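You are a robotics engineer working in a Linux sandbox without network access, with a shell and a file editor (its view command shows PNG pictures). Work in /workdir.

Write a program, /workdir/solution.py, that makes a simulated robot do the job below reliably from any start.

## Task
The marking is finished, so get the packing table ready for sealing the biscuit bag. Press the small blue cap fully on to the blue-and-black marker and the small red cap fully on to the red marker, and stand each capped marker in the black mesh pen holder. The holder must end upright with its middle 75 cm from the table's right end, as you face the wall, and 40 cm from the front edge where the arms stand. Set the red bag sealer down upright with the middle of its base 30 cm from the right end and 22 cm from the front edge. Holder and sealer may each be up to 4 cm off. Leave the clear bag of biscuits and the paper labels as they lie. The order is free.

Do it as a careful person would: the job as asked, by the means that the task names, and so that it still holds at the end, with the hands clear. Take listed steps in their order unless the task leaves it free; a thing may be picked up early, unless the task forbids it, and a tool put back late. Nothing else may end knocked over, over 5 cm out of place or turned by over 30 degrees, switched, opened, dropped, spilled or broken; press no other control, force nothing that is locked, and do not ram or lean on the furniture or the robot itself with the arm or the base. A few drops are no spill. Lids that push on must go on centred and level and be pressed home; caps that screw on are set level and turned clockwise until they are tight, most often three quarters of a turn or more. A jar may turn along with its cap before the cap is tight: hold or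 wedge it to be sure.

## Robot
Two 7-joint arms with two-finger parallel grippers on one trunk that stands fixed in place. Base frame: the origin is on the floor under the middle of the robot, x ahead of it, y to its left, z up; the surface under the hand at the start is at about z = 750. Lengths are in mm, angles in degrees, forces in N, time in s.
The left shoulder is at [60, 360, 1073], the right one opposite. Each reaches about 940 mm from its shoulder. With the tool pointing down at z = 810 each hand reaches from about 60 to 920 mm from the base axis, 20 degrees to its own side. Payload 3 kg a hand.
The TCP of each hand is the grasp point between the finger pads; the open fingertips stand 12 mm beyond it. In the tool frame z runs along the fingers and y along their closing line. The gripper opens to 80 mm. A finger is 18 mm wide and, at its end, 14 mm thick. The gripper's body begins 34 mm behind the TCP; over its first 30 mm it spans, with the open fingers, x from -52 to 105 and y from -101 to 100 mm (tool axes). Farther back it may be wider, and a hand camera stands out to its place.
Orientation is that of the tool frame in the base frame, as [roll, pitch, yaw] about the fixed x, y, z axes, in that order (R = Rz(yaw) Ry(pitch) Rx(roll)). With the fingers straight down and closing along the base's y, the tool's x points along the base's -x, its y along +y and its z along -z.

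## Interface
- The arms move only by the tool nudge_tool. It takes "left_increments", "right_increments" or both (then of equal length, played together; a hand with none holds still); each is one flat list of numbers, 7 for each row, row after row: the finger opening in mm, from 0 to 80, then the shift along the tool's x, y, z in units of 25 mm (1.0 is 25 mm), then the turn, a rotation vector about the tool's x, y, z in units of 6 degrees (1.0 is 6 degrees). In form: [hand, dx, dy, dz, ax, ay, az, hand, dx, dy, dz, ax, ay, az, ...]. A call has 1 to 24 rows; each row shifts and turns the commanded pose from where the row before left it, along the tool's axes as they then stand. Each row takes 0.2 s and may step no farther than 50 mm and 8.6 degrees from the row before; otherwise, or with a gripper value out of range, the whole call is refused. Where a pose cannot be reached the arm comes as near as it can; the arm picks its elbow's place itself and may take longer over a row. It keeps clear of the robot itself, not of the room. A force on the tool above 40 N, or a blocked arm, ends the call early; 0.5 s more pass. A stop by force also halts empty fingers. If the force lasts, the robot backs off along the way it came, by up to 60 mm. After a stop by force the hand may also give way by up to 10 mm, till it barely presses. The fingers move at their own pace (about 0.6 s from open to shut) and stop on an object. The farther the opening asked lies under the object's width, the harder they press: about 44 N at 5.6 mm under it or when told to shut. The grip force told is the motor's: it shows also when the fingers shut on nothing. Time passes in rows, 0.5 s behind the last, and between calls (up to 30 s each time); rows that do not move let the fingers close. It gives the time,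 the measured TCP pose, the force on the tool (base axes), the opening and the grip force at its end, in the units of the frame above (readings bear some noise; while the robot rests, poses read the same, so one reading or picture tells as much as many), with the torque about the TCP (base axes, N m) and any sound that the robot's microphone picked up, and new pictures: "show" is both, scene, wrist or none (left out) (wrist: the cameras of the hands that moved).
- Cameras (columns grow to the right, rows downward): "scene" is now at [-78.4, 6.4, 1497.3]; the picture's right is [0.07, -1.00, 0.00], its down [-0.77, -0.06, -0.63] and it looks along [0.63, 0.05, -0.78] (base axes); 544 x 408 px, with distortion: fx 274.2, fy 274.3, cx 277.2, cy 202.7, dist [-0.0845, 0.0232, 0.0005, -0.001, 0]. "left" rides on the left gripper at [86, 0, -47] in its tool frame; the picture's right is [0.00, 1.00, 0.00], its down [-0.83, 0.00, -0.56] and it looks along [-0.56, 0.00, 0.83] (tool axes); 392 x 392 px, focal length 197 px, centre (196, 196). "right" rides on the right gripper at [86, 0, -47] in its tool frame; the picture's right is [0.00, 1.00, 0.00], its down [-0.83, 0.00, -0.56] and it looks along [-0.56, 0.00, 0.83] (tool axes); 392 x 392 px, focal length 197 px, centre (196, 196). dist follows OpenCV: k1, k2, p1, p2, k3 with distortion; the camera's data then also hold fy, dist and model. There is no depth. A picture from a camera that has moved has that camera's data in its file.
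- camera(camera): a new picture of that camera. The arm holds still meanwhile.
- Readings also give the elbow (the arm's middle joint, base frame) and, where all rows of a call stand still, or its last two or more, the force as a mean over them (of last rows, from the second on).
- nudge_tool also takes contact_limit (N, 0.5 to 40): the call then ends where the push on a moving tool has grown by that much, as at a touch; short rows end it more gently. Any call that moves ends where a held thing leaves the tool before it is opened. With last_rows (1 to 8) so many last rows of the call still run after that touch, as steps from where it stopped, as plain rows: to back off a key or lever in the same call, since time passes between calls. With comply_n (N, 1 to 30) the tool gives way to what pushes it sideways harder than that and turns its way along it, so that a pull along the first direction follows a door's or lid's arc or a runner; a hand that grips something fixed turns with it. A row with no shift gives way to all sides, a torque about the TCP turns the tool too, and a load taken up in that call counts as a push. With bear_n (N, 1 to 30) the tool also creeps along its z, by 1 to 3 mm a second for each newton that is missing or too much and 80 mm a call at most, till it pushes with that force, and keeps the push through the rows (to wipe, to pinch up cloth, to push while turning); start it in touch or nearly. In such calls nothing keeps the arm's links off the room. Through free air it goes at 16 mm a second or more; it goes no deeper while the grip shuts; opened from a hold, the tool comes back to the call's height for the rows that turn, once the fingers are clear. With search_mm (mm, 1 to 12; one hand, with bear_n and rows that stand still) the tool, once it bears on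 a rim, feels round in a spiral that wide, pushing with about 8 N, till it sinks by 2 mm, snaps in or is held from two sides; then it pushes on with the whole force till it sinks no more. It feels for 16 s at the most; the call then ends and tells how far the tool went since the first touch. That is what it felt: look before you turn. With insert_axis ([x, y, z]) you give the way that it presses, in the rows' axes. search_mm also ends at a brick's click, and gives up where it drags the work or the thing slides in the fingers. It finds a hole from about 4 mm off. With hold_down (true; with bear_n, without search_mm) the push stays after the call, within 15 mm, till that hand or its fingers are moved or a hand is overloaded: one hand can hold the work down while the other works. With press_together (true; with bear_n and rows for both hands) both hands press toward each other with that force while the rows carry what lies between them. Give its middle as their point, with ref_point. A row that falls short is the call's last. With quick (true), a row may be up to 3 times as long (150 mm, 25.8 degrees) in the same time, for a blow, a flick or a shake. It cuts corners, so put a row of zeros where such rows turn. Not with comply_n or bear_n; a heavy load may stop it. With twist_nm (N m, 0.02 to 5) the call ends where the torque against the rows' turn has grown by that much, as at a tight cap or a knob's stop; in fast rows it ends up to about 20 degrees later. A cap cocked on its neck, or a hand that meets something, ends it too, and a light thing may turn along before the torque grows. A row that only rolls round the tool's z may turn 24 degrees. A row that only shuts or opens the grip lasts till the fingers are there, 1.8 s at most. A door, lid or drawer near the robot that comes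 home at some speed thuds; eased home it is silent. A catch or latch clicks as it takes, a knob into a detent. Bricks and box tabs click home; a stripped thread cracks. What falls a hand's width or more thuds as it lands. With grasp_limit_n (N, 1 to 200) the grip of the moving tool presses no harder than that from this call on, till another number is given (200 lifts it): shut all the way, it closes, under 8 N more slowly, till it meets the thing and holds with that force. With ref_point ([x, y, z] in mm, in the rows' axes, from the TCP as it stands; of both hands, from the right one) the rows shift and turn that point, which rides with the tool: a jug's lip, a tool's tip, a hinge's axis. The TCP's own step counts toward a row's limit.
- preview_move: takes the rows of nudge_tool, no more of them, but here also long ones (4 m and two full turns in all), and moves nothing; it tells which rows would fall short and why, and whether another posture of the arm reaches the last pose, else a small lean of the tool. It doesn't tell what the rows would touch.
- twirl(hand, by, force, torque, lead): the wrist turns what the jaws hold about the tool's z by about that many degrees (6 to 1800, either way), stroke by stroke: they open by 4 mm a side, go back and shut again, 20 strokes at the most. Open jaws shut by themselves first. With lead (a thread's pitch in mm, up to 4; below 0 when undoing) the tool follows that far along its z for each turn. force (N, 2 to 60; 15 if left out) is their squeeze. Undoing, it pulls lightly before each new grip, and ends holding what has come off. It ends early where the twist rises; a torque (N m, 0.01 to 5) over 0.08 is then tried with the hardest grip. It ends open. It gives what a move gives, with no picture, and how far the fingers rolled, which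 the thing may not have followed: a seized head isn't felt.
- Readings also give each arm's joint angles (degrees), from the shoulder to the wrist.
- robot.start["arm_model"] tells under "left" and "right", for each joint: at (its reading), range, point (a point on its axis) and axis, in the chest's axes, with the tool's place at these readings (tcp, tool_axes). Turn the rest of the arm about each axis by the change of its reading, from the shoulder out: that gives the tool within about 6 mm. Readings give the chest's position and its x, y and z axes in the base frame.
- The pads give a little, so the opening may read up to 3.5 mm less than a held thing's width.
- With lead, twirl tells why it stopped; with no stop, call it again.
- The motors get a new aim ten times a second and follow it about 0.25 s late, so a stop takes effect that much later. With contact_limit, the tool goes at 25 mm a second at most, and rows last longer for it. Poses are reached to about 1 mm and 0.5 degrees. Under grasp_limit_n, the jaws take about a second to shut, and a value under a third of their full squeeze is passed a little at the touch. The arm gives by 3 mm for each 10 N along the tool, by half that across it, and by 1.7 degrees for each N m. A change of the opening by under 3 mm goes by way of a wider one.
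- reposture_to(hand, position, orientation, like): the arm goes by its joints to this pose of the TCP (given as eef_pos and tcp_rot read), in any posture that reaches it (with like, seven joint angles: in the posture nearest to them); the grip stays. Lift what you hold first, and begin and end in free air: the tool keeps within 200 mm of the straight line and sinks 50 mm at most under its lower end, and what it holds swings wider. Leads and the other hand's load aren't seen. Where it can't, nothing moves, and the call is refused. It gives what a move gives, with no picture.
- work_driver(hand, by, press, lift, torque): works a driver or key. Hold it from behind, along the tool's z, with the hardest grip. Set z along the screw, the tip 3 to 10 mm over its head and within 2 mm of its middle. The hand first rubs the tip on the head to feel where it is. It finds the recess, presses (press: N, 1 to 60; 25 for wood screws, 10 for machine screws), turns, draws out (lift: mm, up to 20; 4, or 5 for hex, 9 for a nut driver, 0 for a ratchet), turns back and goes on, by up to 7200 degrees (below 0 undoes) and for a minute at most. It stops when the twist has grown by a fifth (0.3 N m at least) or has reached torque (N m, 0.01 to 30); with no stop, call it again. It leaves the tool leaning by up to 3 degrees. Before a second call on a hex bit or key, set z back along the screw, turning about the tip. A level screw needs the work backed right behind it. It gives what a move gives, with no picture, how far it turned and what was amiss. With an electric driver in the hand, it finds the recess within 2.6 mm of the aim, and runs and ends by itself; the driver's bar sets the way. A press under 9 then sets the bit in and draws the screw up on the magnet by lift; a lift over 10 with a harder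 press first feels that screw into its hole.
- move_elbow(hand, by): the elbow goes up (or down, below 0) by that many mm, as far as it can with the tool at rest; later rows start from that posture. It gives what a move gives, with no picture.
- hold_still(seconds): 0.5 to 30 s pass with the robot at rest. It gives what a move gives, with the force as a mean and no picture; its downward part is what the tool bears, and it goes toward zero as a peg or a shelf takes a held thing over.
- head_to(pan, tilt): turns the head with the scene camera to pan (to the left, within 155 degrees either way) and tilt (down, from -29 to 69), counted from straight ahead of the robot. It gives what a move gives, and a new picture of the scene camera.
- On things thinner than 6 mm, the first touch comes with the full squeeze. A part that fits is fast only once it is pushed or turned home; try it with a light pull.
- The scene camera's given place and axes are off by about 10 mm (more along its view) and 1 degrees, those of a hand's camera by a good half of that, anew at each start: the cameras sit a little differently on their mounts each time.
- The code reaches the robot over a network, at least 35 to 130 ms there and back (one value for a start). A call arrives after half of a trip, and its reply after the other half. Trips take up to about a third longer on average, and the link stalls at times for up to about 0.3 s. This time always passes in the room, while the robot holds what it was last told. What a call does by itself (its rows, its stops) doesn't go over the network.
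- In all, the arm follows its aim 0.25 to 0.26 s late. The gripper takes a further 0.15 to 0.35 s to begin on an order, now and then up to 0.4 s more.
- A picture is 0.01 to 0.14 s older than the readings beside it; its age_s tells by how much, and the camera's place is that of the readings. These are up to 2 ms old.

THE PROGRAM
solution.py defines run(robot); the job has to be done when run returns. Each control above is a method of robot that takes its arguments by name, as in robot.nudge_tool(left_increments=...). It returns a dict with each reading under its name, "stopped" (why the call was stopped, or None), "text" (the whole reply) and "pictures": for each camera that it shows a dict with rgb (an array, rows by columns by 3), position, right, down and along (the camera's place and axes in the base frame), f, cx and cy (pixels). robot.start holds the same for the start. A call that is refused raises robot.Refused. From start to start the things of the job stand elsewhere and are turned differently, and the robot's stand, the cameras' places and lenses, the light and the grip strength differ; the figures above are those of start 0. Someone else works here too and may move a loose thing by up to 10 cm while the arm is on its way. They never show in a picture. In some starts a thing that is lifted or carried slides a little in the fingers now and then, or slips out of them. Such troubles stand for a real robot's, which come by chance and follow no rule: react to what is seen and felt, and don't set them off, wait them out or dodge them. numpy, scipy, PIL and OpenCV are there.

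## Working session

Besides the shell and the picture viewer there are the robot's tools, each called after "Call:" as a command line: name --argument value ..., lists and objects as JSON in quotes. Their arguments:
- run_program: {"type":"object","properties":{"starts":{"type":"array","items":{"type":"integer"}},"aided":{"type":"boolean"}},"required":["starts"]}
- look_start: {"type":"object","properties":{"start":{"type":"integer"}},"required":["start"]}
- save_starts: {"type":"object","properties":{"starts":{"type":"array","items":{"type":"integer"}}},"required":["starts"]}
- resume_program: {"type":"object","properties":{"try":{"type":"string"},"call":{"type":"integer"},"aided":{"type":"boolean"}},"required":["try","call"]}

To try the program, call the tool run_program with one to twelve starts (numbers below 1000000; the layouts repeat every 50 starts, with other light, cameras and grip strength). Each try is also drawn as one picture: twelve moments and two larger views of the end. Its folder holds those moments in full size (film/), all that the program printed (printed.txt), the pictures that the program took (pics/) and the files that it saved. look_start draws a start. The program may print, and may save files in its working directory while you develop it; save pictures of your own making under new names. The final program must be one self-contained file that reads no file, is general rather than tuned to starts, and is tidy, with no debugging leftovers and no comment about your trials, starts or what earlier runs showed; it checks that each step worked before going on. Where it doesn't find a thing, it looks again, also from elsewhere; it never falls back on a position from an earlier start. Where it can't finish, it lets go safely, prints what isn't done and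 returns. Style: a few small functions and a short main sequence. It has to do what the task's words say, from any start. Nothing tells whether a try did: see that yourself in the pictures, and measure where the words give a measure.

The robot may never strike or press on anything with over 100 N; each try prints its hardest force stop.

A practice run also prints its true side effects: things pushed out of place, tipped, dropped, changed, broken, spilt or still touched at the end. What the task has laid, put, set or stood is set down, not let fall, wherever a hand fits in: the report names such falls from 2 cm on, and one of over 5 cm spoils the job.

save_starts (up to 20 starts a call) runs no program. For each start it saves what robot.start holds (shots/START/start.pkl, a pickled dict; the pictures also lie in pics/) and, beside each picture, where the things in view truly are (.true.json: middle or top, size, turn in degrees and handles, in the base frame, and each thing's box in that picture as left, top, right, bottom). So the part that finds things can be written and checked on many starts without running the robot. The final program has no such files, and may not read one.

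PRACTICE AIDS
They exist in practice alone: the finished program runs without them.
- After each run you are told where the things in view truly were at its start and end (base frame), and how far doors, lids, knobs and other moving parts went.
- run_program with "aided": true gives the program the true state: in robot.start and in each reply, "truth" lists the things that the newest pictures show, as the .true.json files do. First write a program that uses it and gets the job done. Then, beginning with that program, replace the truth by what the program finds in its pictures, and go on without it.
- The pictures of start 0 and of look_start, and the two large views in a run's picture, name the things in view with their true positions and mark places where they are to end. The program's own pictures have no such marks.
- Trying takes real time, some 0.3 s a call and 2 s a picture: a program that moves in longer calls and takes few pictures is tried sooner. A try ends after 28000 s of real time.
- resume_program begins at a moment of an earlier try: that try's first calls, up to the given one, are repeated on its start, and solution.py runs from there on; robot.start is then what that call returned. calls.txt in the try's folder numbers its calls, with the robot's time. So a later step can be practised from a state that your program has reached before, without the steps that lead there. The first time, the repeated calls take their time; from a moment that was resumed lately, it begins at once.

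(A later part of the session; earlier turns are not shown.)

```bash
cd /workdir/dev; cat p1_see.py
```

```text
"""Get the packing table ready: cap both markers, stand them in the pen holder, place holder and sealer.

Lengths are in mm and angles in degrees; a pose is a 4 x 4 matrix in the base frame.
"""
from collections import Counter
from contextlib import suppress
from copy import copy
from itertools import product

import cv2
import numpy as np
from scipy.optimize import least_squares
from scipy.spatial import ConvexHull
from scipy.spatial.distance import cdist
from scipy.spatial.transform import Rotation

TABLE_Z, TABLE_DEPTH, WORK_WIDTH = 750.0, 730.0, 1200.0
GOALS = {"holder": (400.0, 750.0), "sealer": (220.0, 300.0)}  # from the front edge, from the right end
X, Y, Z = np.eye(3)
inv, norm = np.linalg.inv, np.linalg.norm


class Setback(Exception):
    """A step did not work; the robot looks again and has another go."""


class NoWay(Setback):
    """An arm has no clear way to any of the poses asked for."""


# ---------------------------------------------------------------- poses

def pose(at=(0, 0, 0), turn=(0, 0, 0)):
    """The pose at a point, turned by a rotation vector."""
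    T = np.eye(4)
    T[:3, :3] = cv2.Rodrigues(np.radians(np.asarray(turn, float)))[0]
    T[:3, 3] = at
    return T


def aimed(at, z, x):
    """The pose at a point with this z axis and its x axis as near as can be to x."""
    z = np.asarray(z, float) / norm(z)
    y = np.cross(z, x)
    y /= norm(y)
    T = pose(at)
    T[:3, :3] = np.column_stack([np.cross(y, z), y, z])
    return T


def place(T, points):
    return np.asarray(points, float) @ T[:3, :3].T + T[:3, 3]


def turn_between(A, B):
    """The rotation vector, in base axes, that takes A's axes to B's."""
    return Rotation.from_matrix(B[:3, :3] @ A[:3, :3].T).as_rotvec(degrees=True)


def apart(A, B):
    return norm(A[:3, 3] - B[:3, 3])


def heading(direction):
    return np.degrees(np.arctan2(direction[1], direction[0]))


def hand_down(at, yaw=0.0, pitch=0.0):
    """Fingers down, camera toward the robot at yaw 0; pitch swings the fingers away from the camera."""
    return pose(at, Z * yaw) @ pose(turn=Y * (180 - pitch))


# ---------------------------------------------------------------- the things and their shapes

def rod(*rings):
    """A round convex solid along z from (z, radius) pairs."""
    angles = np.linspace(0, 2 * np.pi, 16, endpoint=False)
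    return np.array([[r * np.cos(a), r * np.sin(a), z] for z, r in rings for a in angles])


def box(xs, ys, zs):
    return np.array(list(product(xs, ys, zs)), float)


def rounded_square(half, z, corner=10.0):
    ring = pose(turn=Z * 11.25)[:3, :3] @ rod((z, corner)).T
    return ring.T + np.sign(ring.T) * [half - corner, half - corner, 0]


def pad_shape(opening):
    """The dark finger pads, in the tool frame."""
    half = np.array([[9.5, 0.5, -6.1], [9.7, 8.7, -6.4], [7.1, 3.9, 9.7], [8.5, 9.4, 8.3], [6.9, -0.3, 9.8]])
    pad = np.vstack([half, half * [-1, 1, 1]]) + [0.7, opening / 2, 0]
    return [("dark", pad), ("dark", pad * [1, -1, 1])]


def finger_solids(opening, sides=(1, -1)):
    """What the fingers hide, in the tool frame."""
    y = opening / 2
    tip = box((-9.5, 9.5), (y, y + 15), (-9, 10))
    root = np.vstack([box((-10, 10), (y + 7, y + 20), (-7,)), box((-11, 11), (y + 6, y + 28), (-24, -35))])
    return [solid * [1, side, 1] for solid in (tip, root) for side in sides]


# A marker's z points to its tip and a cap's z out of its mouth; holder and sealer stand on z = 0.
TIP, MOUTH, CAP_SEAT = 65.0, 13.5, 56.0
HOLDER_RIM, HOLDER_INSIDE, HOLDER_FLOOR = 92.0, 36.5, 4.0
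SEALER_ARM = pose((-98, 0, 69), Y * 17.2)
END_FOR_END = pose(turn=Y * 180)
SEATED = pose(Z * CAP_SEAT) @ END_FOR_END
CAP = rod((-MOUTH, 4.1), (-12, 4.4), (MOUTH, 4.8))
DIRECTIONS = np.array([d / norm(d) for d in box(*[range(-2, 3)] * 3) if abs(d).max() == 2])


class Thing:
    """A thing on the table: convex solids, each with the tint that sets it off, and where it is."""

    def __init__(self, kind, colour, width, shape):
        self.kind, self.colour, self.width = kind, colour, width
        self.small = kind in ("marker", "cap")
        self.name = f"{colour} {kind}" if self.small else kind
        self.pose = None
        self.capped, self.in_holder = False, None
        self.reshape(shape)

    def reshape(self, shape):
        self.shape, self.planes = shape, []
        for _, solid in shape:
            normals = np.vstack([ConvexHull(solid).equations[:, :3], DIRECTIONS])
            normals = np.unique(normals.round(4), axis=0)
            self.planes.append((normals.T, (solid @ normals.T).max(axis=0)))
        points = np.vstack([np.linspace(solid[:, None], solid, 13).reshape(-1, 3) for _, solid in shape])
        cell = max(6, norm(np.ptp(points, axis=0)) / 16)
        self.filling = points[np.unique((points / cell).round(), axis=0, return_index=True)[1]]

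    def set_capped(self, capped):
        self.capped = capped
        self.reshape(marker_shape(self.colour, capped))

    def distance(self, points):
        local = place(inv(self.pose), points)
        return np.min([(local @ normals - offsets).max(axis=1) for normals, offsets in self.planes], axis=0)


def marker_shape(colour, capped=False):
    front = (colour, place(SEATED, CAP)) if capped else ("dark", rod((42, 3.1), (50, 3.1), (56, 1.7)))
    return [(colour, rod((-TIP, 4.2), (-42, 5.1), (-18, 4.6))),
            ("any", rod((-18, 4.5), (42, 4.5))), front]


def known_things():
    holder = np.vstack([rounded_square(37, 0), rounded_square(41.5, 89), rounded_square(40.5, HOLDER_RIM)])
    base = np.vstack([box((-117, 117), (-34.5, 34.5), (3, 40)), box((-116, 116), (-27, 27), (57,))])
    arm = np.vstack([box((-10, 10), (-11, 11), (-8,)), box((-10, 10), (-18, 18), (220,))])
    things = [Thing("sealer", "red", 36.5, [("red", base), ("red", place(SEALER_ARM, arm))]),
              Thing("holder", "dark", 2.3, [("dark", holder)])]
    things += [Thing("marker", colour, 8.4, marker_shape(colour)) for colour in ("blue", "red")]
    things += [Thing("cap", colour, 9.6, [(colour, CAP)]) for colour in ("blue", "red")]
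    things += [Thing("bag", "yellow", 0, [("yellow", rod((0, 70), (26, 55)))]),
               Thing("wall", "any", 0, [("any", box((TABLE_DEPTH, 2000), (-2000, 3000), (0, 1500)))])]
    return {thing.name: thing for thing in things}


# ---------------------------------------------------------------- seeing

# The share of a thing's silhouette, and the number of its points, that must lie on edges for it to count as found.
LEAST_FIT = {"sealer": (0.5, 25), "holder": (0.65, 25), "marker": (0.42, 55), "cap": (0.42, 11)}


class View:
    """A picture, the pose of its camera, and maps of how strongly each tint shows."""

    def __init__(self, picture, camera):
        self.camera, self.f = camera, picture["f"]
        self.middle = np.array([picture["cx"], picture["cy"]]) - 0.5
        rgb = cv2.GaussianBlur(picture["rgb"].astype(np.float32), (0, 0), 0.6)
        rgb /= np.median(rgb[:len(rgb) * 3 // 5].reshape(-1, 3), axis=0) + 1
        r, g, b = cv2.split(rgb)
        self.tint = {"red": r - 1.5 * g, "blue": b - 1.5 * g, "dark": -(r + g + b) / 3, "any": g,
                     "table": np.log((r + b + 0.1) / (2 * g + 0.1))}
        self.tint["red"] = np.maximum(self.tint["red"], -0.6)
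        self.tint["blue"] = np.maximum(self.tint["blue"], -0.6)
        self.patches = {"red": r > 1.45 * np.maximum(g, b) + 0.06, "blue": b > 1.2 * np.maximum(g, r) + 0.05,
                        "dark": cv2.blur(rgb.max(axis=2), (5, 5)) < 0.3,
                        "yellow": (np.minimum(r, g) > 1.5 * b + 0.05) & (g > 0.7 * r)}
        usual = cv2.medianBlur((g * 100).clip(0, 255).astype(np.uint8), 31) / 100
        self.bare = ((abs(g - usual) < 0.3 * usual) & ~np.any(list(self.patches.values()), axis=0)).astype(np.float32)
        self.thin = cv2.dilate((g < 0.75 * cv2.morphologyEx(g, cv2.MORPH_CLOSE, np.ones((7, 7)))).astype(np.float32), None)
        self.clear = np.ones(g.shape, np.float32)

    def relative_to(self, frame):
        view = copy(self)
        view.camera = inv(frame) @ self.camera
        return view

    def local(self, points):
        return (points - self.camera[:3, 3]) @ self.camera[:3, :3]

    def pixels(self, points):
        local = self.local(points)
        return local[..., :2] / np.maximum(local[..., 2:], 5) * self.f + self.middle

    def on_level(self, pixels, z):
        """Where the rays through these pixels meet the level z."""
        rays = np.insert((pixels - self.middle) / self.f, 2, 1, axis=-1) @ self.camera[:3, :3].T
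        return self.camera[:3, 3] + rays * ((z - self.camera[2, 3]) / np.minimum(rays[..., 2:], -0.05))

    def hull(self, solid):
        return cv2.convexHull(self.pixels(solid).clip(-3000, 3000).astype(np.float32))

    def hide(self, solids):
        for solid in solids:
            if self.local(solid)[:, 2].max() > 20:
                cv2.fillConvexPoly(self.clear, self.hull(solid).round().astype(np.int32), 0)


def sample(image, pixels):
    flat = pixels.astype(np.float32).reshape(-1, pixels.shape[-2], 2)
    return cv2.remap(image, flat, None, cv2.INTER_LINEAR).reshape(pixels.shape[:-1])


def outline(view, shape, T):
    """For each solid: its tint, points of its silhouette (thing's frame) and their outward normals (picture)."""
    solids = [place(T, solid) for _, solid in shape]
    if min(view.local(solid)[:, 2].min() for solid in solids) < 15:
        return
    hulls = [view.hull(solid) for solid in solids]
    for k, (tint, solid) in enumerate(shape):
        flat = view.pixels(solids[k])
        ring = cv2.convexHull(flat.astype(np.float32), returnPoints=False)[:, 0]
        sides = flat[np.roll(ring, -1)] - flat[ring]
        lengths = norm(sides, axis=1) + 1e-9
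        ends = np.cumsum(lengths)
        count = int(np.clip(ends[-1] / 2, 12, 70))
        along = (np.arange(count) + 0.5) * ends[-1] / count
        side = np.searchsorted(ends, along)
        share = ((ends[side] - along) / lengths[side])[:, None]
        points = share * solid[ring[side]] + (1 - share) * solid[np.roll(ring, -1)[side]]
        normals = (sides[:, ::-1] * [1, -1] / lengths[:, None])[side]
        outer = np.array([all(cv2.pointPolygonTest(hull, tuple(p), False) < 0
                              for hull in hulls[:k] + hulls[k + 1:])
                          for p in view.pixels(place(T, points)) + normals * 0.7])
        if outer.any():
            yield tint, points[outer], normals[outer]


def contrast(view, tint, pixels, normals, span):
    """How much more of the tint lies just inside these pixels than just outside."""
    step = sample(view.tint[tint], pixels - normals * span) - sample(view.tint[tint], pixels + normals * span)
    seen = np.minimum(*(sample(view.clear, pixels + normals * s) for s in (-span, span))) > 0.9
    return (abs(step) if tint == "any" else step) * seen, seen


def scan(shape, views, T, shifts, span):
    """The best of the shifted poses by the contrast along the silhouette, and its score."""
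    total, count = np.zeros(len(shifts)), np.zeros(len(shifts))
    for view in views:
        for tint, points, normals in outline(view, shape, T):
            step, seen = contrast(view, tint, view.pixels(place(T, points) + shifts[:, None]), normals, span)
            total += step.clip(-0.3, 0.6).sum(axis=1)
            count += seen.sum(axis=1)
    scores = total / (count + 0.3 * count.max() + 1)
    return scores.max(), pose(shifts[scores.argmax()]) @ T


def edges(views, shape, T, reach):
    """Match points of the silhouette to the nearest strong edges, up to so many pixels away."""
    steps = np.arange(-reach, reach + 0.1, 0.5)
    for view in views:
        for tint, points, normals in outline(view, shape, T):
            pixels = view.pixels(place(T, points))
            step, seen = contrast(view, tint, pixels[:, None] + normals[:, None] * steps[:, None],
                                  normals[:, None], 1.0)
            best = (step * np.exp(-0.5 * (steps / reach) ** 2)).argmax(axis=1)
            strength = step[np.arange(len(best)), best]
            peak = (step - 0.6 * strength[:, None]).clip(0) * (abs(steps - steps[best, None]) < 2.1)
            offset = peak @ steps / (peak.sum(axis=1) + 1e-9)
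            keep = seen[:, abs(steps) < 1.1].all(axis=1)
            weight = ((strength - 0.04) / 0.12).clip(0, 1)
            yield view, points[keep], normals[keep], (pixels + normals * offset[:, None])[keep], weight[keep]


def fit(shape, views, T, slack, reaches=(6, 3, 2, 2), within=1.3):
    """Fit a pose to the views. slack gives how far it may be off along and about its own axes (0: not at all).

    Returns the pose, the share of its visible silhouette that lies on edges, and how many points that is.
    """
    slack = np.asarray(slack, float)
    free, x = np.diag(slack)[slack > 0], np.zeros(np.count_nonzero(slack))

    def moved(x):
        return T @ pose(*(x @ free).reshape(2, 3))

    def misses(x, matches):
        P = moved(x)
        return [((view.pixels(place(P, points)) - found) * normals).sum(axis=1)
                for view, points, normals, found, _ in matches]

    for reach in reaches:
        matches = list(edges(views, shape, moved(x), reach))
        weights = np.concatenate([[]] + [match[4] for match in matches])
        if len(weights) < 8:
            return T, 0.0, 0
        x = least_squares(lambda x: np.r_[np.concatenate(misses(x, matches)) * weights, x], x,
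                          bounds=(-2.5, 2.5), loss="cauchy", f_scale=max(0.7, reach / 4), x_scale="jac", max_nfev=12).x
    good = (abs(np.concatenate(misses(x, matches))) < within) & (weights > 0.4)
    return moved(x), good.mean(), good.sum()


def grid(*axes):
    return box(*[np.arange(-reach, reach + 0.01, step) for reach, step in axes])


def camera_pose(picture):
    return aimed(picture["position"], picture["along"], picture["right"])


def find_mount(pictures, opening, mount):
    """The camera's true pose in the tool frame, from where the finger pads show, and how well they fit."""
    views = [View(picture, np.eye(4)) for picture in pictures]
    shape = pad_shape(opening)
    _, tool = scan(shape, views, inv(mount), grid((13, 1.3), (13, 1.3), (39, 3)), 3)
    shape = [(tint, place(tool, solid)) for tint, solid in shape]
    shift, share, _ = fit(shape, views, np.eye(4), (8, 8, 20, 0.12, 0.12, 0.3))
    return inv(shift @ tool), share


def table_edge(views, T, offsets, span):
    """How clearly, and at which of the offsets along T's x, the table's colour begins over this span of T's y."""
    ground = place(T, box(offsets, span, (0,))).reshape(len(offsets), -1, 3)
    total = count = 0
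    for view in views:
        pixels = view.pixels(ground)
        tint = sample(view.tint["table"], pixels)
        seen = (sample(view.clear, pixels) > 0.9) & (abs(tint) < 0.2)
        both = seen[6:] & seen[:-6]
        total = total + ((tint[6:] - tint[:-6]).clip(-0.08, 0.08) * both).sum(axis=1)
        count = count + both.sum(axis=1)
    scores = np.convolve(total / (count + 60), np.ones(5) / 5, "same")
    return scores.max(), offsets[3 + scores.argmax()]


def find_table(views):
    """The pose of the table's front right corner, or None: its front edge is before the robot, its end to the right."""
    found = []
    for yaw in range(-10, 11, 2):
        T = pose(Z * TABLE_Z, Z * yaw)
        front, x = table_edge(views, T, np.arange(120, 560, 3), np.arange(-400, 500, 3))
        end, y = table_edge(views, T @ pose(turn=Z * 90), np.arange(-1000, -300, 3), -x - np.arange(0, TABLE_DEPTH, 3))
        found.append((front + end, min(front, end), T @ pose((x, y, 0))))
    _, clearness, T = max(found, key=lambda f: f[0])
    find_table.dbg = [round(float(f[0]), 3) for f in found[3:8]], round(float(clearness), 3)
    return T if clearness > 0.025 else None


def blobs(view, colour, z, areas):
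    """Patches of a colour whose area on the level z is in this range: their middles and headings."""
    count, labels, stats, _ = cv2.connectedComponentsWithStats((view.patches[colour] * view.clear).astype(np.uint8))
    for k in 1 + np.flatnonzero(stats[1:, 4] >= 4):
        points = view.on_level(np.argwhere(labels == k)[:, ::-1].astype(float), z)
        middle = points.mean(axis=0)
        if areas[0] < len(points) * (view.local(middle)[2] / view.f) ** 2 < areas[1]:
            yield middle, heading(np.linalg.svd(points - middle, full_matrices=False)[2][0])


def lying(at, yaw):
    return aimed((*at[:2], TABLE_Z + 4.9), pose(turn=Z * yaw)[:3, 0], Z)


def guesses(thing, view):
    """For each patch that could be the thing: its middle, poses to start from, and how far to look around them."""
    if thing.kind == "sealer":
        for at, _ in blobs(view, "red", TABLE_Z + 70, (4000, 90000)):
            yield at, [pose((*at[:2], TABLE_Z), Z * yaw) for yaw in range(0, 360, 12)], (108, 9)
    elif thing.kind == "holder":
        for at, _ in blobs(view, "dark", TABLE_Z + 35, (1800, 25000)):
            yield at, [pose((*at[:2], TABLE_Z), Z * yaw) for yaw in range(0, 90, 9)], (64, 4)
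    elif thing.kind == "marker":
        for at, yaw in blobs(view, thing.colour, TABLE_Z + 5, (130, 1000)):
            turns = [yaw + flip + off for flip in (0, 180) for off in (-8, -4, 0, 4, 8)]
            yield at, [lying(at, turn) @ pose(Z * 41.5) for turn in turns], (8, 2)
    else:
        for at, _ in blobs(view, thing.colour, TABLE_Z + MOUTH, (20, 520)):
            yield at, [aimed(at, -Z, X)], (8, 2)
        for at, yaw in blobs(view, thing.colour, TABLE_Z + 5, (60, 520)):
            yield at, [lying(at, yaw + off) for off in (-15, 0, 15)], (6, 2)


def is_lying(T):
    return abs(T[2, 2]) < 0.5


def on_table(thing, T):
    """The nearest pose in which the thing rests on the table."""
    if thing.kind in ("sealer", "holder"):
        return aimed((*T[:2, 3], TABLE_Z), Z, T[:3, 0])
    if thing.kind == "cap" and not is_lying(T):
        return aimed((*T[:2, 3], TABLE_Z + MOUTH), -Z, X)
    return lying(T[:3, 3], heading(T[:2, 2]))


def on_work_area(table, point):
    depth, width, _ = place(inv(table), point)
    return -40 < depth < TABLE_DEPTH and -40 < width < WORK_WIDTH


def fit_on_table(thing, views, T):
    if thing.kind in ("sealer", "holder"):
        return fit(thing.shape, views, T, (15, 15, 0, 0, 0, 12), (7, 5, 4, 3), 2.5)
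    return fit(thing.shape, views, T, (0, 15, 15, 12, 0, 0) if is_lying(T) else (15, 15, 0, 0, 0, 0))


def find(thing, views, table, others):
    """The pose of a thing on the table, or None. Patches that are part of the other things are passed over."""
    found = [] if thing.pose is None else [fit_on_table(thing, views, on_table(thing, thing.pose))]
    tried = []
    for view in [] if found and found[0][1] > 0.8 and found[0][2] > 20 else views:
        taken = [view.hull(place(other.pose, solid)) for other in others for _, solid in other.shape
                 if other.colour == thing.colour or other.kind in ("sealer", "holder")]
        for at, poses, around in guesses(thing, view):
            if (on_work_area(table, at)
                    and all(cv2.pointPolygonTest(hull, tuple(view.pixels(at)), True) < -1.5 for hull in taken)
                    and all(norm(at - before) > 0.5 * around[0] for before in tried)):
                tried.append(at)
                shifts = grid(around, around, (0, 1))
                _, T = max((scan(thing.shape, views, T, shifts, 1 + around[1] / 3) for T in poses), key=lambda s: s[0])
                found.append(fit_on_table(thing, views, T))
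    T, share, count = max(found, key=lambda f: f[1] * min(f[2], 40), default=(None, 0, 0))
    thing.dbg = (round(share, 2), count, len(found))
    if share < LEAST_FIT[thing.kind][0] or count < LEAST_FIT[thing.kind][1]:
        return None
    if thing.kind == "cap" and thing.pose is not None and T[:3, 2] @ thing.pose[:3, 2] < -0.7:
        return T @ END_FOR_END  # a lying cap's ends look alike, so it keeps the way round that it was thought to have
    return T


def shows_colour(views, colour, points):
    """The share of these points that show the colour, over the views that see them."""
    seen = np.array([sample(view.clear, view.pixels(points)) > 0.9 for view in views])
    coloured = np.array([sample(view.patches[colour].astype(np.float32), view.pixels(points)) for view in views])
    return (coloured * seen).sum() / (seen.sum() + 1e-9)


def clutter(views, points):
    """The share of these points of the table that no view shows to be bare."""
    return 1 - np.max([sample(view.bare * view.clear, view.pixels(points)) for view in views], axis=0).mean(axis=-1)


def find_biscuits(views, table):
    spots = [at for view in views for at, _ in blobs(view, "yellow", TABLE_Z + 10, (80, 9000))
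             if on_work_area(table, at)]
    return pose((*np.median(spots, axis=0)[:2], TABLE_Z)) if spots else None


def cord_crosses(views, bag):
    """Whether a thin dark line, the sealer's cord, runs right through the heap of biscuits."""
    reach = np.r_[-130:-70:3, 70:130:3]
    lines = np.array([place(bag @ pose(turn=Z * turn), box(reach, (aside,), (3,)))
                      for turn in range(0, 180, 2) for aside in range(-60, 61, 3)])
    cord_crosses.dbg = [round(float(sample(view.thin * view.clear, view.pixels(lines)).mean(axis=1).max()), 2) for view in views]
    return any(sample(view.thin * view.clear, view.pixels(lines)).mean(axis=1).max() > 0.6 for view in views)


def find_hold(shape, views, hold, give, swing):
    """How a rod sits between the fingers, from views in the tool frame.

    It may have slid along the tool's x and z by give, and turned about the closing line by swing.
    """
    shifts = grid((give[0], 2), (0, 1), (give[1], 2))
    starts = [(scan(shape, views, pose(turn=Y * angle) @ hold, shifts, 1.5), angle)
              for angle in range(-swing, swing + 1, 3)]
    (_, best), _ = max(starts, key=lambda s: s[0][0] * (1 - abs(s[1]) / 150 - apart(s[0][1], hold) / 400))
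    fits = []
    for T in (hold, best):
        shift, share, count = fit([(tint, place(T, solid)) for tint, solid in shape], views, np.eye(4),
                                  np.array([give[0], 0, give[1], 0, swing, 0]) / 4, (3, 2, 2))
        fits.append((count * (1.1 if T is hold else 1), share, shift @ T))
    _, share, T = max(fits, key=lambda f: f[0])
    find_hold.dbg = round(share, 2), int(_)
    return T if share > 0.4 else hold
```

```bash
cd /workdir/dev; cat p2_arm.py
```

```text
# ---------------------------------------------------------------- the arms

OPEN, FINGERTIP, ARM_GAP = 80.0, 12.4, 28.0
HAND_BALLS = np.array([(0, y, z, 33) for y in (-69, -35, 0, 35, 69) for z in (-67, -96)]
                      + [(0, y, -50, 16) for y in (-86, -52, -17, 17, 52, 86)]
                      + [(86, 0, -57, 22), (55, 0, -68, 22), (0, 0, -140, 50), (0, 0, -195, 55)], float)


def raised(T, by):
    return pose(Z * by) @ T


def glide(A, B, step=40.0, laps=0):
    """The poses of the rows from A to B: a straight line, swinging the tool's axis and rolling about it."""
    axis = np.cross(A[:3, 2], B[:3, 2])
    swing = axis / (norm(axis) + 1e-12) * np.degrees(np.arctan2(norm(axis), A[:3, 2] @ B[:3, 2]))
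    roll = heading((inv(pose(turn=swing) @ A) @ B)[:2, 0])
    roll -= 360 * laps * np.sign(roll)
    count = int(np.ceil(max(apart(A, B) / step, (norm(swing) + abs(roll)) / min(8.0, 2 + step / 5)) - 1e-6))
    path = []
    for share in np.linspace(0, 1, count + 1)[1:]:
        path.append(pose(turn=swing * share) @ A @ pose(turn=Z * roll * share))
        path[-1][:3, 3] = A[:3, 3] + (B[:3, 3] - A[:3, 3]) * share
    return path


def legs(poses):
    return [T for A, B in zip(poses, poses[1:]) for T in glide(A, B, 25)]


class Arm:
    """One arm with its gripper and camera. It may hold a thing (load) at a pose in the tool frame (hold)."""

    def __init__(self, cell, side):
        start = cell.robot.start
        self.cell, self.side, self.outward = cell, side, 1 if side == "left" else -1
        self.model = {key: np.array(value, float) for key, value in start["arm_model"][side].items()}
        self.chest = aimed(start["chest position"], start["chest axes"][2], start["chest axes"][0])
        self.shoulder = place(self.chest, self.model["point"][0])
        self.opening, self.load, self.hold, self.taken_at = OPEN, None, None, None
        self.given = self.mount = inv(self.pose) @ camera_pose(start["pictures"][side])

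    def read(self, what):
        return np.array(self.cell.readings[f"{self.side}_{what}"], float)

    @property
    def pose(self):
        return pose(self.read("eef_pos"), Rotation.from_euler("xyz", self.read("tcp_rot"), True).as_rotvec(True))

    @property
    def other(self):
        return self.cell.right if self.side == "left" else self.cell.left

    # -- where it can go

    def chain(self, joints):
        """The tool's pose, and a point and the axis of each joint, at these joint angles."""
        T, points, axes = self.chest, [], []
        for point, axis, angle in zip(self.model["point"], self.model["axis"], joints - self.model["at"]):
            points.append(place(T, point))
            axes.append(T[:3, :3] @ axis)
            turn = pose(turn=axis * angle)
            turn[:3, 3] = point - turn[:3, :3] @ point
            T = T @ turn
        tool = aimed(self.model["tcp"], self.model["tool_axes"][2], self.model["tool_axes"][0])
        return T @ tool, np.array(points), np.array(axes)

    def solve(self, goal, joints):
        """Joint angles near these that reach the goal well inside their ranges, or None."""
        low, high = self.model["range"].T
        for _ in range(6):
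            T, points, axes = self.chain(joints)
            miss = np.r_[(goal[:3, 3] - T[:3, 3]) / 300, np.radians(turn_between(T, goal))]
            if norm(miss) < 0.006:
                return joints if (low + 8 < joints).all() and (joints < high - 8).all() and joints[3] > 42 else None
            jacobian = np.hstack([np.cross(axes, T[:3, 3] - points) / 300, axes]).T
            joints = joints + np.degrees(jacobian.T @ np.linalg.solve(jacobian @ jacobian.T + 0.002 * np.eye(6), miss))
        return None

    def hand_balls(self, opening):
        """Balls (x, y, z, radius) that fill the hand and what it holds, in the tool frame."""
        fingers = [(x, side * (opening / 2 + y), z, r) for side in (1, -1)
                   for x, y, z, r in ((-3, 7, 5, 7.4), (3, 7, 5, 7.4), (0, 10, -10, 11), (0, 14, -25, 13))]
        load = np.insert(place(self.hold, self.load.filling), 3, 0, axis=1) if self.load else np.zeros((0, 4))
        return np.vstack([HAND_BALLS, fingers, load])

    def link_balls(self, joints):
        _, points, _ = self.chain(joints)
        links = [np.linspace(points[a], points[b], count) for a, b, count in ((1, 3, 4), (3, 5, 7))]
        return np.insert(np.vstack(links), 3, 66, axis=1)

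    def balls(self, path, opening):
        hand = self.hand_balls(opening)
        return np.vstack([np.column_stack([place(T, hand[:, :3]), hand[:, 3]]) for T in path])

    def body(self):
        return np.vstack([self.balls([self.pose], self.read("gripper_width")),
                          self.link_balls(self.read("joint angles"))])

    def room(self, balls, ignore=()):
        """How far the balls stay from the things on the table, the wall and the other arm."""
        points, radii = balls[:, :3], balls[:, 3]
        gaps = [thing.distance(points) for thing in self.cell.obstacles() if thing not in ignore]
        if self.other not in ignore:
            other = self.other.body()
            gaps.append((cdist(points, other[:, :3]) - other[:, 3]).min(axis=1) - ARM_GAP)
        return min(((gap - radii).min() for gap in gaps), default=np.inf)

    def trace(self, path, joints):
        """The joint angles along a path, or None if it leaves the arm's reach."""
        angles = [joints]
        for T in path:
            angles.append(self.solve(T, angles[-1]))
            if angles[-1] is None:
                return None
        return angles

    def follow(self, path, joints, margin, opening, ignore=()):
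        """The joint angles at the end of a path that is in reach and clear by the margin, else None."""
        if not path:
            return joints
        balls = self.balls(path, opening)
        if (balls[:, 2] - balls[:, 3]).min() < TABLE_Z - 4 or self.room(balls, ignore) < margin:
            return None
        angles = self.trace(path, joints)
        if angles and self.room(np.vstack([self.link_balls(q) for q in angles[1:]]), ignore) >= margin:
            return angles[-1]
        return None

    def can_do(self, poses, margin, opening, ignore=()):
        """Whether the arm, coming from its usual posture, could pass straight through these poses."""
        path = poses[:1] + legs(poses)
        if self.room(self.balls(path, opening), ignore) < margin:
            return False
        usual = self.model["at"]
        ways = (self.trace(glide(self.chain(usual)[0], poses[0], 80, laps), usual) for laps in (0, 1))
        return any(way and self.follow(path, way[-1], margin, opening, ignore) is not None for way in ways)

    def routes(self, goal, step):
        """Paths to the goal, low ones first, then ones by way of the arm's own side. A load goes straight if it can."""
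        start = self.pose
        top = max(start[2, 3], goal[2, 3])
        heights = ([0, top] if self.load else [top, 0]) + [top + rise for rise in (30, 70, 130, 200, 290)]
        for aside, height, laps in product((False, True), heights, (0, 1)):
            up, over = (raised(T, max(0, height - T[2, 3])) for T in (start, goal))
            middle = up.copy()
            if aside:
                middle[:2, 3] = 470, 260 * self.outward
            yield (glide(start, up, step) + glide(up, middle, step) + glide(middle, over, step, laps)
                   + glide(over, goal, step))

    def plan(self, options, opening, ignore=(), step=40.0):
        """Of options (a pose to go to, then poses to pass straight through), the first that has a clear way.

        Returns its number and the path to its first pose. The straight legs may touch what is to be ignored.
        """
        joints, present = self.read("joint angles"), self.room(self.body())
        for margin in (20, 8, 2):
            for number, poses in enumerate(options):
                if not self.can_do(poses, margin / 2, opening, ignore):
                    continue
                for path in self.routes(poses[0], step):
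                    there = self.follow(path, joints, min(margin, present - 2), opening)
                    if there is not None and self.follow(legs(poses), there, margin / 2, opening, ignore) is not None:
                        return number, path
        raise NoWay(f"no clear way for the {self.side} arm")

    # -- moving

    def play(self, path, **options):
        """Run rows through these poses; returns why the arm was stopped, or None."""
        poses = [self.pose] + path
        steps = [inv(A) @ B for A, B in zip(poses, poses[1:])]
        rows = [[self.opening, *T[:3, 3] / 25, *turn_between(np.eye(4), T) / 6] for T in steps]
        for first in range(0, len(rows), 24):
            increments = {f"{self.side}_increments": np.ravel(rows[first:first + 24]).tolist()}
            stopped = self.cell.call("nudge_tool", **increments, **options)["stopped"]
            for arm in (self, self.other):
                if arm.load and arm.read("gripper_width") < 0.4 * arm.load.width:
                    lost, arm.load = arm.load, None
                    raise Setback(f"the {lost.name} slipped out of the fingers")
            if stopped:
                return stopped
        return None

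    def move(self, goal, step=40.0, **options):
        return self.play(glide(self.pose, goal, step), **options)

    def settle(self, goal, within=0.5):
        """Move, and mend the small miss that a move leaves."""
        for _ in range(4):
            if apart(self.pose, goal) < within and norm(turn_between(self.pose, goal)) < 2 * within:
                return
            if self.move(goal):
                raise Setback(f"the {self.side} arm met something")
        if apart(self.pose, goal) > within + 2:
            raise Setback(f"the {self.side} arm fell short")

    def reach(self, options, ignore=(), step=40.0, **guard):
        """Go to the first pose of the first option that can be done, and return that option's number."""
        number, path = self.plan(options, self.read("gripper_width") if self.load else self.opening, ignore, step)
        if self.play(path, **guard):
            raise Setback(f"the {self.side} arm met something on its way")
        self.settle(options[number][0], 6)
        return number

    def set_fingers(self, opening):
        self.opening = opening
        self.play([self.pose] * 5)
        return float(self.read("gripper_width"))

    # -- looking

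    def snap(self):
        return self.cell.robot.camera(camera=self.side)["pictures"][self.side]

    def calibrate(self, pictures):
        """Find the camera's true place on the hand from pictures taken with open fingers."""
        mount, share = find_mount(pictures, float(self.read("gripper_width")), self.given)
        if share > 0.5:
            self.mount = mount

    def view(self, picture):
        tool = camera_pose(picture) @ inv(self.given)
        view = View(picture, tool @ self.mount)
        view.hide(place(tool, solid) for solid in finger_solids(self.read("gripper_width")))
        other = self.other.pose
        nearer = np.sign(place(inv(other), view.camera[:3, 3])[1])
        view.hide(place(other, solid) for solid in finger_solids(self.other.read("gripper_width"), [nearer]))
        return view

    def look(self):
        return self.view(self.snap())
```

```bash
cd /workdir/dev; sed -n 1,300p p3_job.py
```

```text
# ---------------------------------------------------------------- the table as the robot knows it

# Places, yaws and pitches from which each hand looks over the table: first, and then if something is missing.
LOOKOUTS = ({"right": [((470, -430, 1110), 0, -30), ((620, -270, 1130), 0, -12)],
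             "left": [((600, 100, 1110), -20, -12), ((470, 290, 1100), 0, -22)]},
            {"right": [((600, -480, 1110), -20, -10), ((700, -150, 1110), 30, -10), ((480, -200, 1110), 60, -15)],
             "left": [((660, 400, 1110), 20, -10), ((720, 160, 1110), -30, -10), ((450, 200, 1100), -60, -15)]})
WORK = ("sealer", "holder", "blue marker", "red marker", "blue cap", "red cap")
FILM = 60.0  # the bag's clear film hardly shows; it is given this much room round the biscuits


class Cell:
    """The robot, its latest readings, and what it knows of the table."""

    def __init__(self, robot):
        self.robot, self.readings, self.snapped = robot, robot.start, False
        self.things, self.table, self.views = known_things(), None, []
        self.left, self.right = Arm(self, "left"), Arm(self, "right")

    def call(self, control, **arguments):
        self.readings = getattr(self.robot, control)(**arguments)
        self.snapped |= any("heard" in line and "snap" in line for line in self.readings["text"].splitlines())
        return self.readings

    def obstacles(self):
        return [thing for thing in self.things.values() if thing.pose is not None]

    def stowed(self):
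        return [thing for thing in self.things.values() if thing.in_holder is not None]

    def goal(self, thing):
        return place(self.table, (*GOALS[thing.name], 0))

    def put(self, thing, T):
        thing.pose = T
        for marker in self.stowed() if thing.kind == "holder" else []:
            marker.pose = None if T is None else T @ marker.in_holder

    def update(self, thing, views):
        """Find a thing in these views; returns whether it was found."""
        others = [other for other in self.obstacles() if other is not thing and other.name in WORK]
        T = find(thing, views, self.table, others)
        if T is not None:
            self.put(thing, T)
        return T is not None


def shows_in_holder(cell, marker, views, needed=2):
    """Whether so many views agree on a marker's colour above the holder; if so, it is entered as standing in it."""
    holder = cell.things["holder"]
    if holder.pose is None:
        return False
    points = grid((60, 3), (60, 3), (15, 3)) + Z * 118
    votes = sum(sample(view.patches[marker.colour] * view.clear, view.pixels(place(holder.pose, points)))
                for view in views)
    if votes.max() < needed - 0.7:
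        return False
    if marker.in_holder is None:
        top = points[votes > votes.max() - 0.3].mean(axis=0)
        marker.in_holder = aimed(top * (1 - CAP_SEAT / norm(top)), top, X)
    cell.put(holder, holder.pose)
    return True


def locate_marker(cell, marker):
    """Look for a marker in the holder and on the table, and see whether its cap is on."""
    def coloured(start, end):
        return shows_colour(cell.views, marker.colour, place(marker.pose, np.outer(range(start, end, 2), Z)))

    if marker.capped and shows_in_holder(cell, marker, cell.views):
        return True
    if marker.in_holder is not None:
        marker.pose = None
    if not cell.update(marker, cell.views):
        return marker.capped and shows_in_holder(cell, marker, cell.views, needed=1)
    if marker.capped and coloured(22, 39) > coloured(-38, -21):
        marker.pose = marker.pose @ pose(Z * 4.5) @ END_FOR_END
    marker.in_holder = None
    marker.set_capped(coloured(47, 66) > 0.4)
    return True


def locate(cell, thing):
    """Look for a thing in the latest views of the table; returns whether it is accounted for."""
    if thing.kind == "marker":
        return locate_marker(cell, thing)
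    if thing.kind == "cap" and cell.things[f"{thing.colour} marker"].capped:
        thing.pose = None
        return True
    return cell.update(thing, cell.views)


def survey(cell):
    """Look over the table until its corner and everything on it are found."""
    cell.views, missing = [], WORK
    for lookouts in LOOKOUTS:
        for arm in (cell.right, cell.left):
            cell.views += look_from(arm, lookouts[arm.side])
        if cell.table is None:
            cell.table = cell.things["wall"].pose = find_table(cell.views)
        if cell.table is not None:
            cell.things["bag"].pose = find_biscuits(cell.views, cell.table)
            missing = [name for name in WORK if not locate(cell, cell.things[name])]
        if not missing:
            return
    for name in missing:
        cell.things[name].in_holder = None
        cell.put(cell.things[name], None)
    if "sealer" in missing or "holder" in missing:
        raise Setback("not found: " + ", ".join(missing))


def look_from(arm, lookouts):
    pictures = []
    arm.opening = OPEN
    for at, yaw, pitch in lookouts:
        arm.reach([[hand_down(at + shift, yaw, pitch)] for shift in (0 * Z, 60 * Z, -90 * X, 200 * Y * arm.outward)])
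        pictures.append(arm.snap())
    if arm.mount is arm.given:
        arm.calibrate(pictures)
    return [arm.view(picture) for picture in pictures]


def stand_by(arm):
    """Take the arm out of the other one's way; with a thing in the hand it stays low."""
    arm.reach([[hand_down((x, y * arm.outward, z), yaw * arm.outward)] for z, y, x, yaw
               in product((815, 900, 1100) if arm.load else (1100,), (400, 470), (520, 450), (-45, 0))])


def withdraw(arm):
    """Take the empty hand high up on its own side, and the arm back into its usual posture."""
    home = hand_down((520, 330 * arm.outward, 1200))
    try:
        arm.reach([[home]])
    except NoWay:
        arm.move(raised(arm.pose, home[2, 3] - arm.pose[2, 3]), 5, contact_limit=6)
    arm.cell.call("reposture_to", hand=arm.side, position=home[:3, 3].tolist(), orientation=[180, 0, 180],
                  like=arm.model["at"].tolist())


def free_spots(cell, film=FILM):
    """Points of the table between the arms, first those on bare table, far from things and from the front edge."""
    spots = place(cell.table, box(range(120, 301, 30), range(330, 841, 30), (0,)))
    gaps = np.min([thing.distance(spots) - film * (thing.kind == "bag") for thing in cell.obstacles()], axis=0)
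    costs = (abs(spots[:, 1] + 40) / 5 - np.minimum(gaps, 120) - np.minimum(place(inv(cell.table), spots)[:, 0], 200) / 2
             + 400 * clutter(cell.views, spots[:, None] + grid((72, 4), (72, 4), (0, 1))))
    return spots[np.argsort(costs)[:30]]


# ---------------------------------------------------------------- picking up and setting down

HOVER, LIFT, CORD_LIFT = 70.0, 22.0, 110.0
JAWS = {"marker": 21.0, "cap": 28.0, "holder": 34.0, "sealer": 72.0}


def tilted(T, pitches):
    return [T @ pose(turn=Y * pitch) for pitch in pitches]


def across(T, along, yaw, pitch):
    """The hand's pose for gripping a lying rod at this point along it, with the fingertips just off the table."""
    height = FINGERTIP * np.cos(np.radians(pitch)) + 8 * abs(np.sin(np.radians(pitch))) + 0.3
    return hand_down((*place(T, Z * along)[:2], TABLE_Z + height), heading(T[:2, 2]) + yaw, pitch)


def grasps(thing, T, only_to_move=False):
    """Poses of the hand for taking a thing from this pose, such that it can be worked with or only be moved."""
    if thing.kind == "holder":
        walls = [T @ hand_down(place(pose(turn=Z * wall), (0, 38, HOLDER_RIM - 20)), wall + flip)
                 for wall, flip in product((0, 90, 180, 270), (0, 180))]
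        return [G for wall in walls for G in tilted(wall, (0, 15, -15, 30, -30, 45))]
    if thing.kind == "sealer":
        top = T @ SEALER_ARM @ pose(Z * 195)
        sides = [aimed(top[:3, 3], -Z, T[:3, 0] * sign) for sign in (1, -1)]
        faces = [aimed(top[:3, 3], -top[:3, 2], T[:3, 1] * sign) for sign in (1, -1)]
        return [G for grip in sides + faces for G in tilted(grip, (0, 15, -15, 30, -30, 45, -45))]
    if not is_lying(T):
        return [hand_down((*T[:2, 3], TABLE_Z + 18.5), yaw, pitch)
                for yaw, pitch in product(range(0, 360, 20), (0, 12, -15, -30))]
    if only_to_move:
        return [across(T, along, yaw, pitch) for along, yaw, pitch
                in product((0, -30, 30) if thing.kind == "marker" else (0,), (0, 180), (0, 12, -20, -40))]
    if thing.kind == "cap":
        return [across(T, -5, 180, pitch) for pitch in (-42, -32)]
    if thing.capped:
        return [across(T, CAP_SEAT + 3, 0, pitch) for pitch in (-42, -32)]
    return [across(T, along, 0, pitch) for along, pitch in product((0, -18), (0, 12, -12, -24))]


def awkwardness(arm, G):
    outward = (G[:3, 3] - arm.shoulder)[:2]
    return (norm(turn_between(hand_down(G[:3, 3], heading(outward)), G)) / 6
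            + np.degrees(np.arccos(min(1, -G[2, 2]))) + norm(outward) / 20)


def sight(cell, thing, views):
    """Find a thing again in these views."""
    if not cell.update(thing, views):
        raise Setback(f"the {thing.name} is not where it was")


def approach(arm, thing, only_to_move, onward):
    """Bring the hand over a thing and look at it from there; returns the pose at which to grasp it, and the view."""
    for _ in range(4):
        options = sorted(grasps(thing, thing.pose, only_to_move),
                         key=lambda G: awkwardness(arm, G) + apart(G, thing.pose) / 4)
        planned = options[arm.reach([[raised(G, HOVER), G, *onward(G)] for G in options], [thing])]
        view = arm.look()
        sight(arm.cell, thing, [view])
        miss, grasp = min(((apart(G, planned) + norm(turn_between(G, planned)), G)
                           for G in grasps(thing, thing.pose, only_to_move)), key=lambda pair: pair[0])
        if miss < 14:
            return grasp, view
    raise Setback(f"the {thing.name} does not stay put")


def ease_aside(arm, grasp, view):
    """Slide a lying rod away from something flat beside it, such as the sealer's cord, that is in a finger's way."""
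    def in_the_way(side):
        strip = place(grasp, box(range(-30, 31, 3), range(8 * side, 60 * side, 2 * side), (0,)))
        strip[:, 2] = TABLE_Z
        return clutter([view], strip)

    arm.set_fingers(JAWS["marker"])
    arm.move(raised(grasp, 5), 2)
    arm.set_fingers(0)
    arm.move(arm.pose @ pose(Y * 28 * min((1, -1), key=in_the_way)), 3, contact_limit=5)


def pick(arm, thing, only_to_move=False, onward=lambda G: []):
    """Grasp a thing on the table and lift it a little. onward gives poses that the hand must then be able to reach."""
    if thing.pose is None:
        raise Setback(f"the {thing.name} was not found")
    arm.opening = JAWS[thing.kind]
    grasp, view = approach(arm, thing, only_to_move, onward)
    arm.settle(raised(grasp, 28), 0.8)
    near = raised(grasp, 5)
    if not arm.play(glide(arm.pose, near, 3) + glide(near, grasp, 0.5), contact_limit=3) and apart(arm.pose, grasp) > 1:
        arm.move(grasp, 0.5, contact_limit=3)
    short = arm.pose[2, 3] - grasp[2, 3]
    width = arm.set_fingers(0) if short < 2.2 else 0
    if not 0.5 * thing.width < width < 1.1 * thing.width + 1.6:
        if is_lying(thing.pose) and (2.2 <= short < 7 or width > thing.width):
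            ease_aside(arm, grasp, view)
        let_go(arm)
        raise Setback(f"the {thing.name} was missed")
    arm.load, arm.taken_at, arm.hold = thing, arm.pose, inv(arm.pose) @ thing.pose
    if thing.small:
        arm.hold = centred(arm.hold)
    arm.cell.put(thing, None)
    arm.move(raised(arm.pose, LIFT), 8)
    if thing.kind == "sealer" and arm.read("force")[2] > -5:
        raise Setback("the sealer did not come off the table")


def centred(hold):
    """Closing fingers bring a rod to lie midway between them; its y axis is taken along their closing line."""
    axis = hold[:3, 2] * [1, 0, 1]
    return aimed(hold[:3, 3] * [1, 0, 1], axis, np.cross(axis, Y))


def let_go(arm):
    """Open the fingers and draw the hand up."""
    thing, arm.load = arm.load, None
    if thing:
        arm.cell.put(thing, arm.pose @ arm.hold)
    arm.set_fingers(min(OPEN, arm.read("gripper_width") + (30 if arm.read("gripper_width") > 15 else 16)))
    arm.move(raised(arm.pose, HOVER), 20)


def touch_down(arm, goal, force):
    """Lower the load until it rests, which is expected at the goal; returns how much higher it did."""
    if arm.pose[2, 3] < goal[2, 3] + 30 or not arm.move(raised(goal, 12), 4, contact_limit=force):
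        arm.move(raised(goal, -16), 1.5, contact_limit=force)
    return arm.pose[2, 3] - goal[2, 3]


def shifted(T, spot, turn):
    """The move along the table that brings the pose T to a point and turns it there."""
    return pose(spot, Z * turn) @ pose((*-T[:2, 3], -TABLE_Z))


def set_down(arm, places, lift=LIFT):
    """Set the load down as it was picked up, at the first of these places (a point and a turn) that can be done."""
    thing, T = arm.load, arm.taken_at @ arm.hold
    guard, force = ({"contact_limit": 5}, 6) if thing.kind == "sealer" else ({}, 2.5)
    rise = TABLE_Z - place(T, np.vstack([solid for _, solid in thing.shape]))[:, 2].min() if thing.small else 0
    goals = [raised(shifted(T, spot, turn) @ arm.taken_at, rise) for spot, turn in places]
    touch_down(arm, goals[arm.reach([[raised(G, lift), G] for G in goals], step=25, **guard)], force)
    let_go(arm)


def lay_down(arm):
    """Empty the hand: a small thing goes back to its place or to a free spot, else the load is lowered where it is."""
    if arm.load and arm.load.small:
        home = np.r_[(arm.taken_at @ arm.hold)[:2, 3], TABLE_Z]
        with suppress(Setback):
            set_down(arm, product([home, *free_spots(arm.cell)[:12]], (0, 45, -45, 90, -90, 180)))
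```

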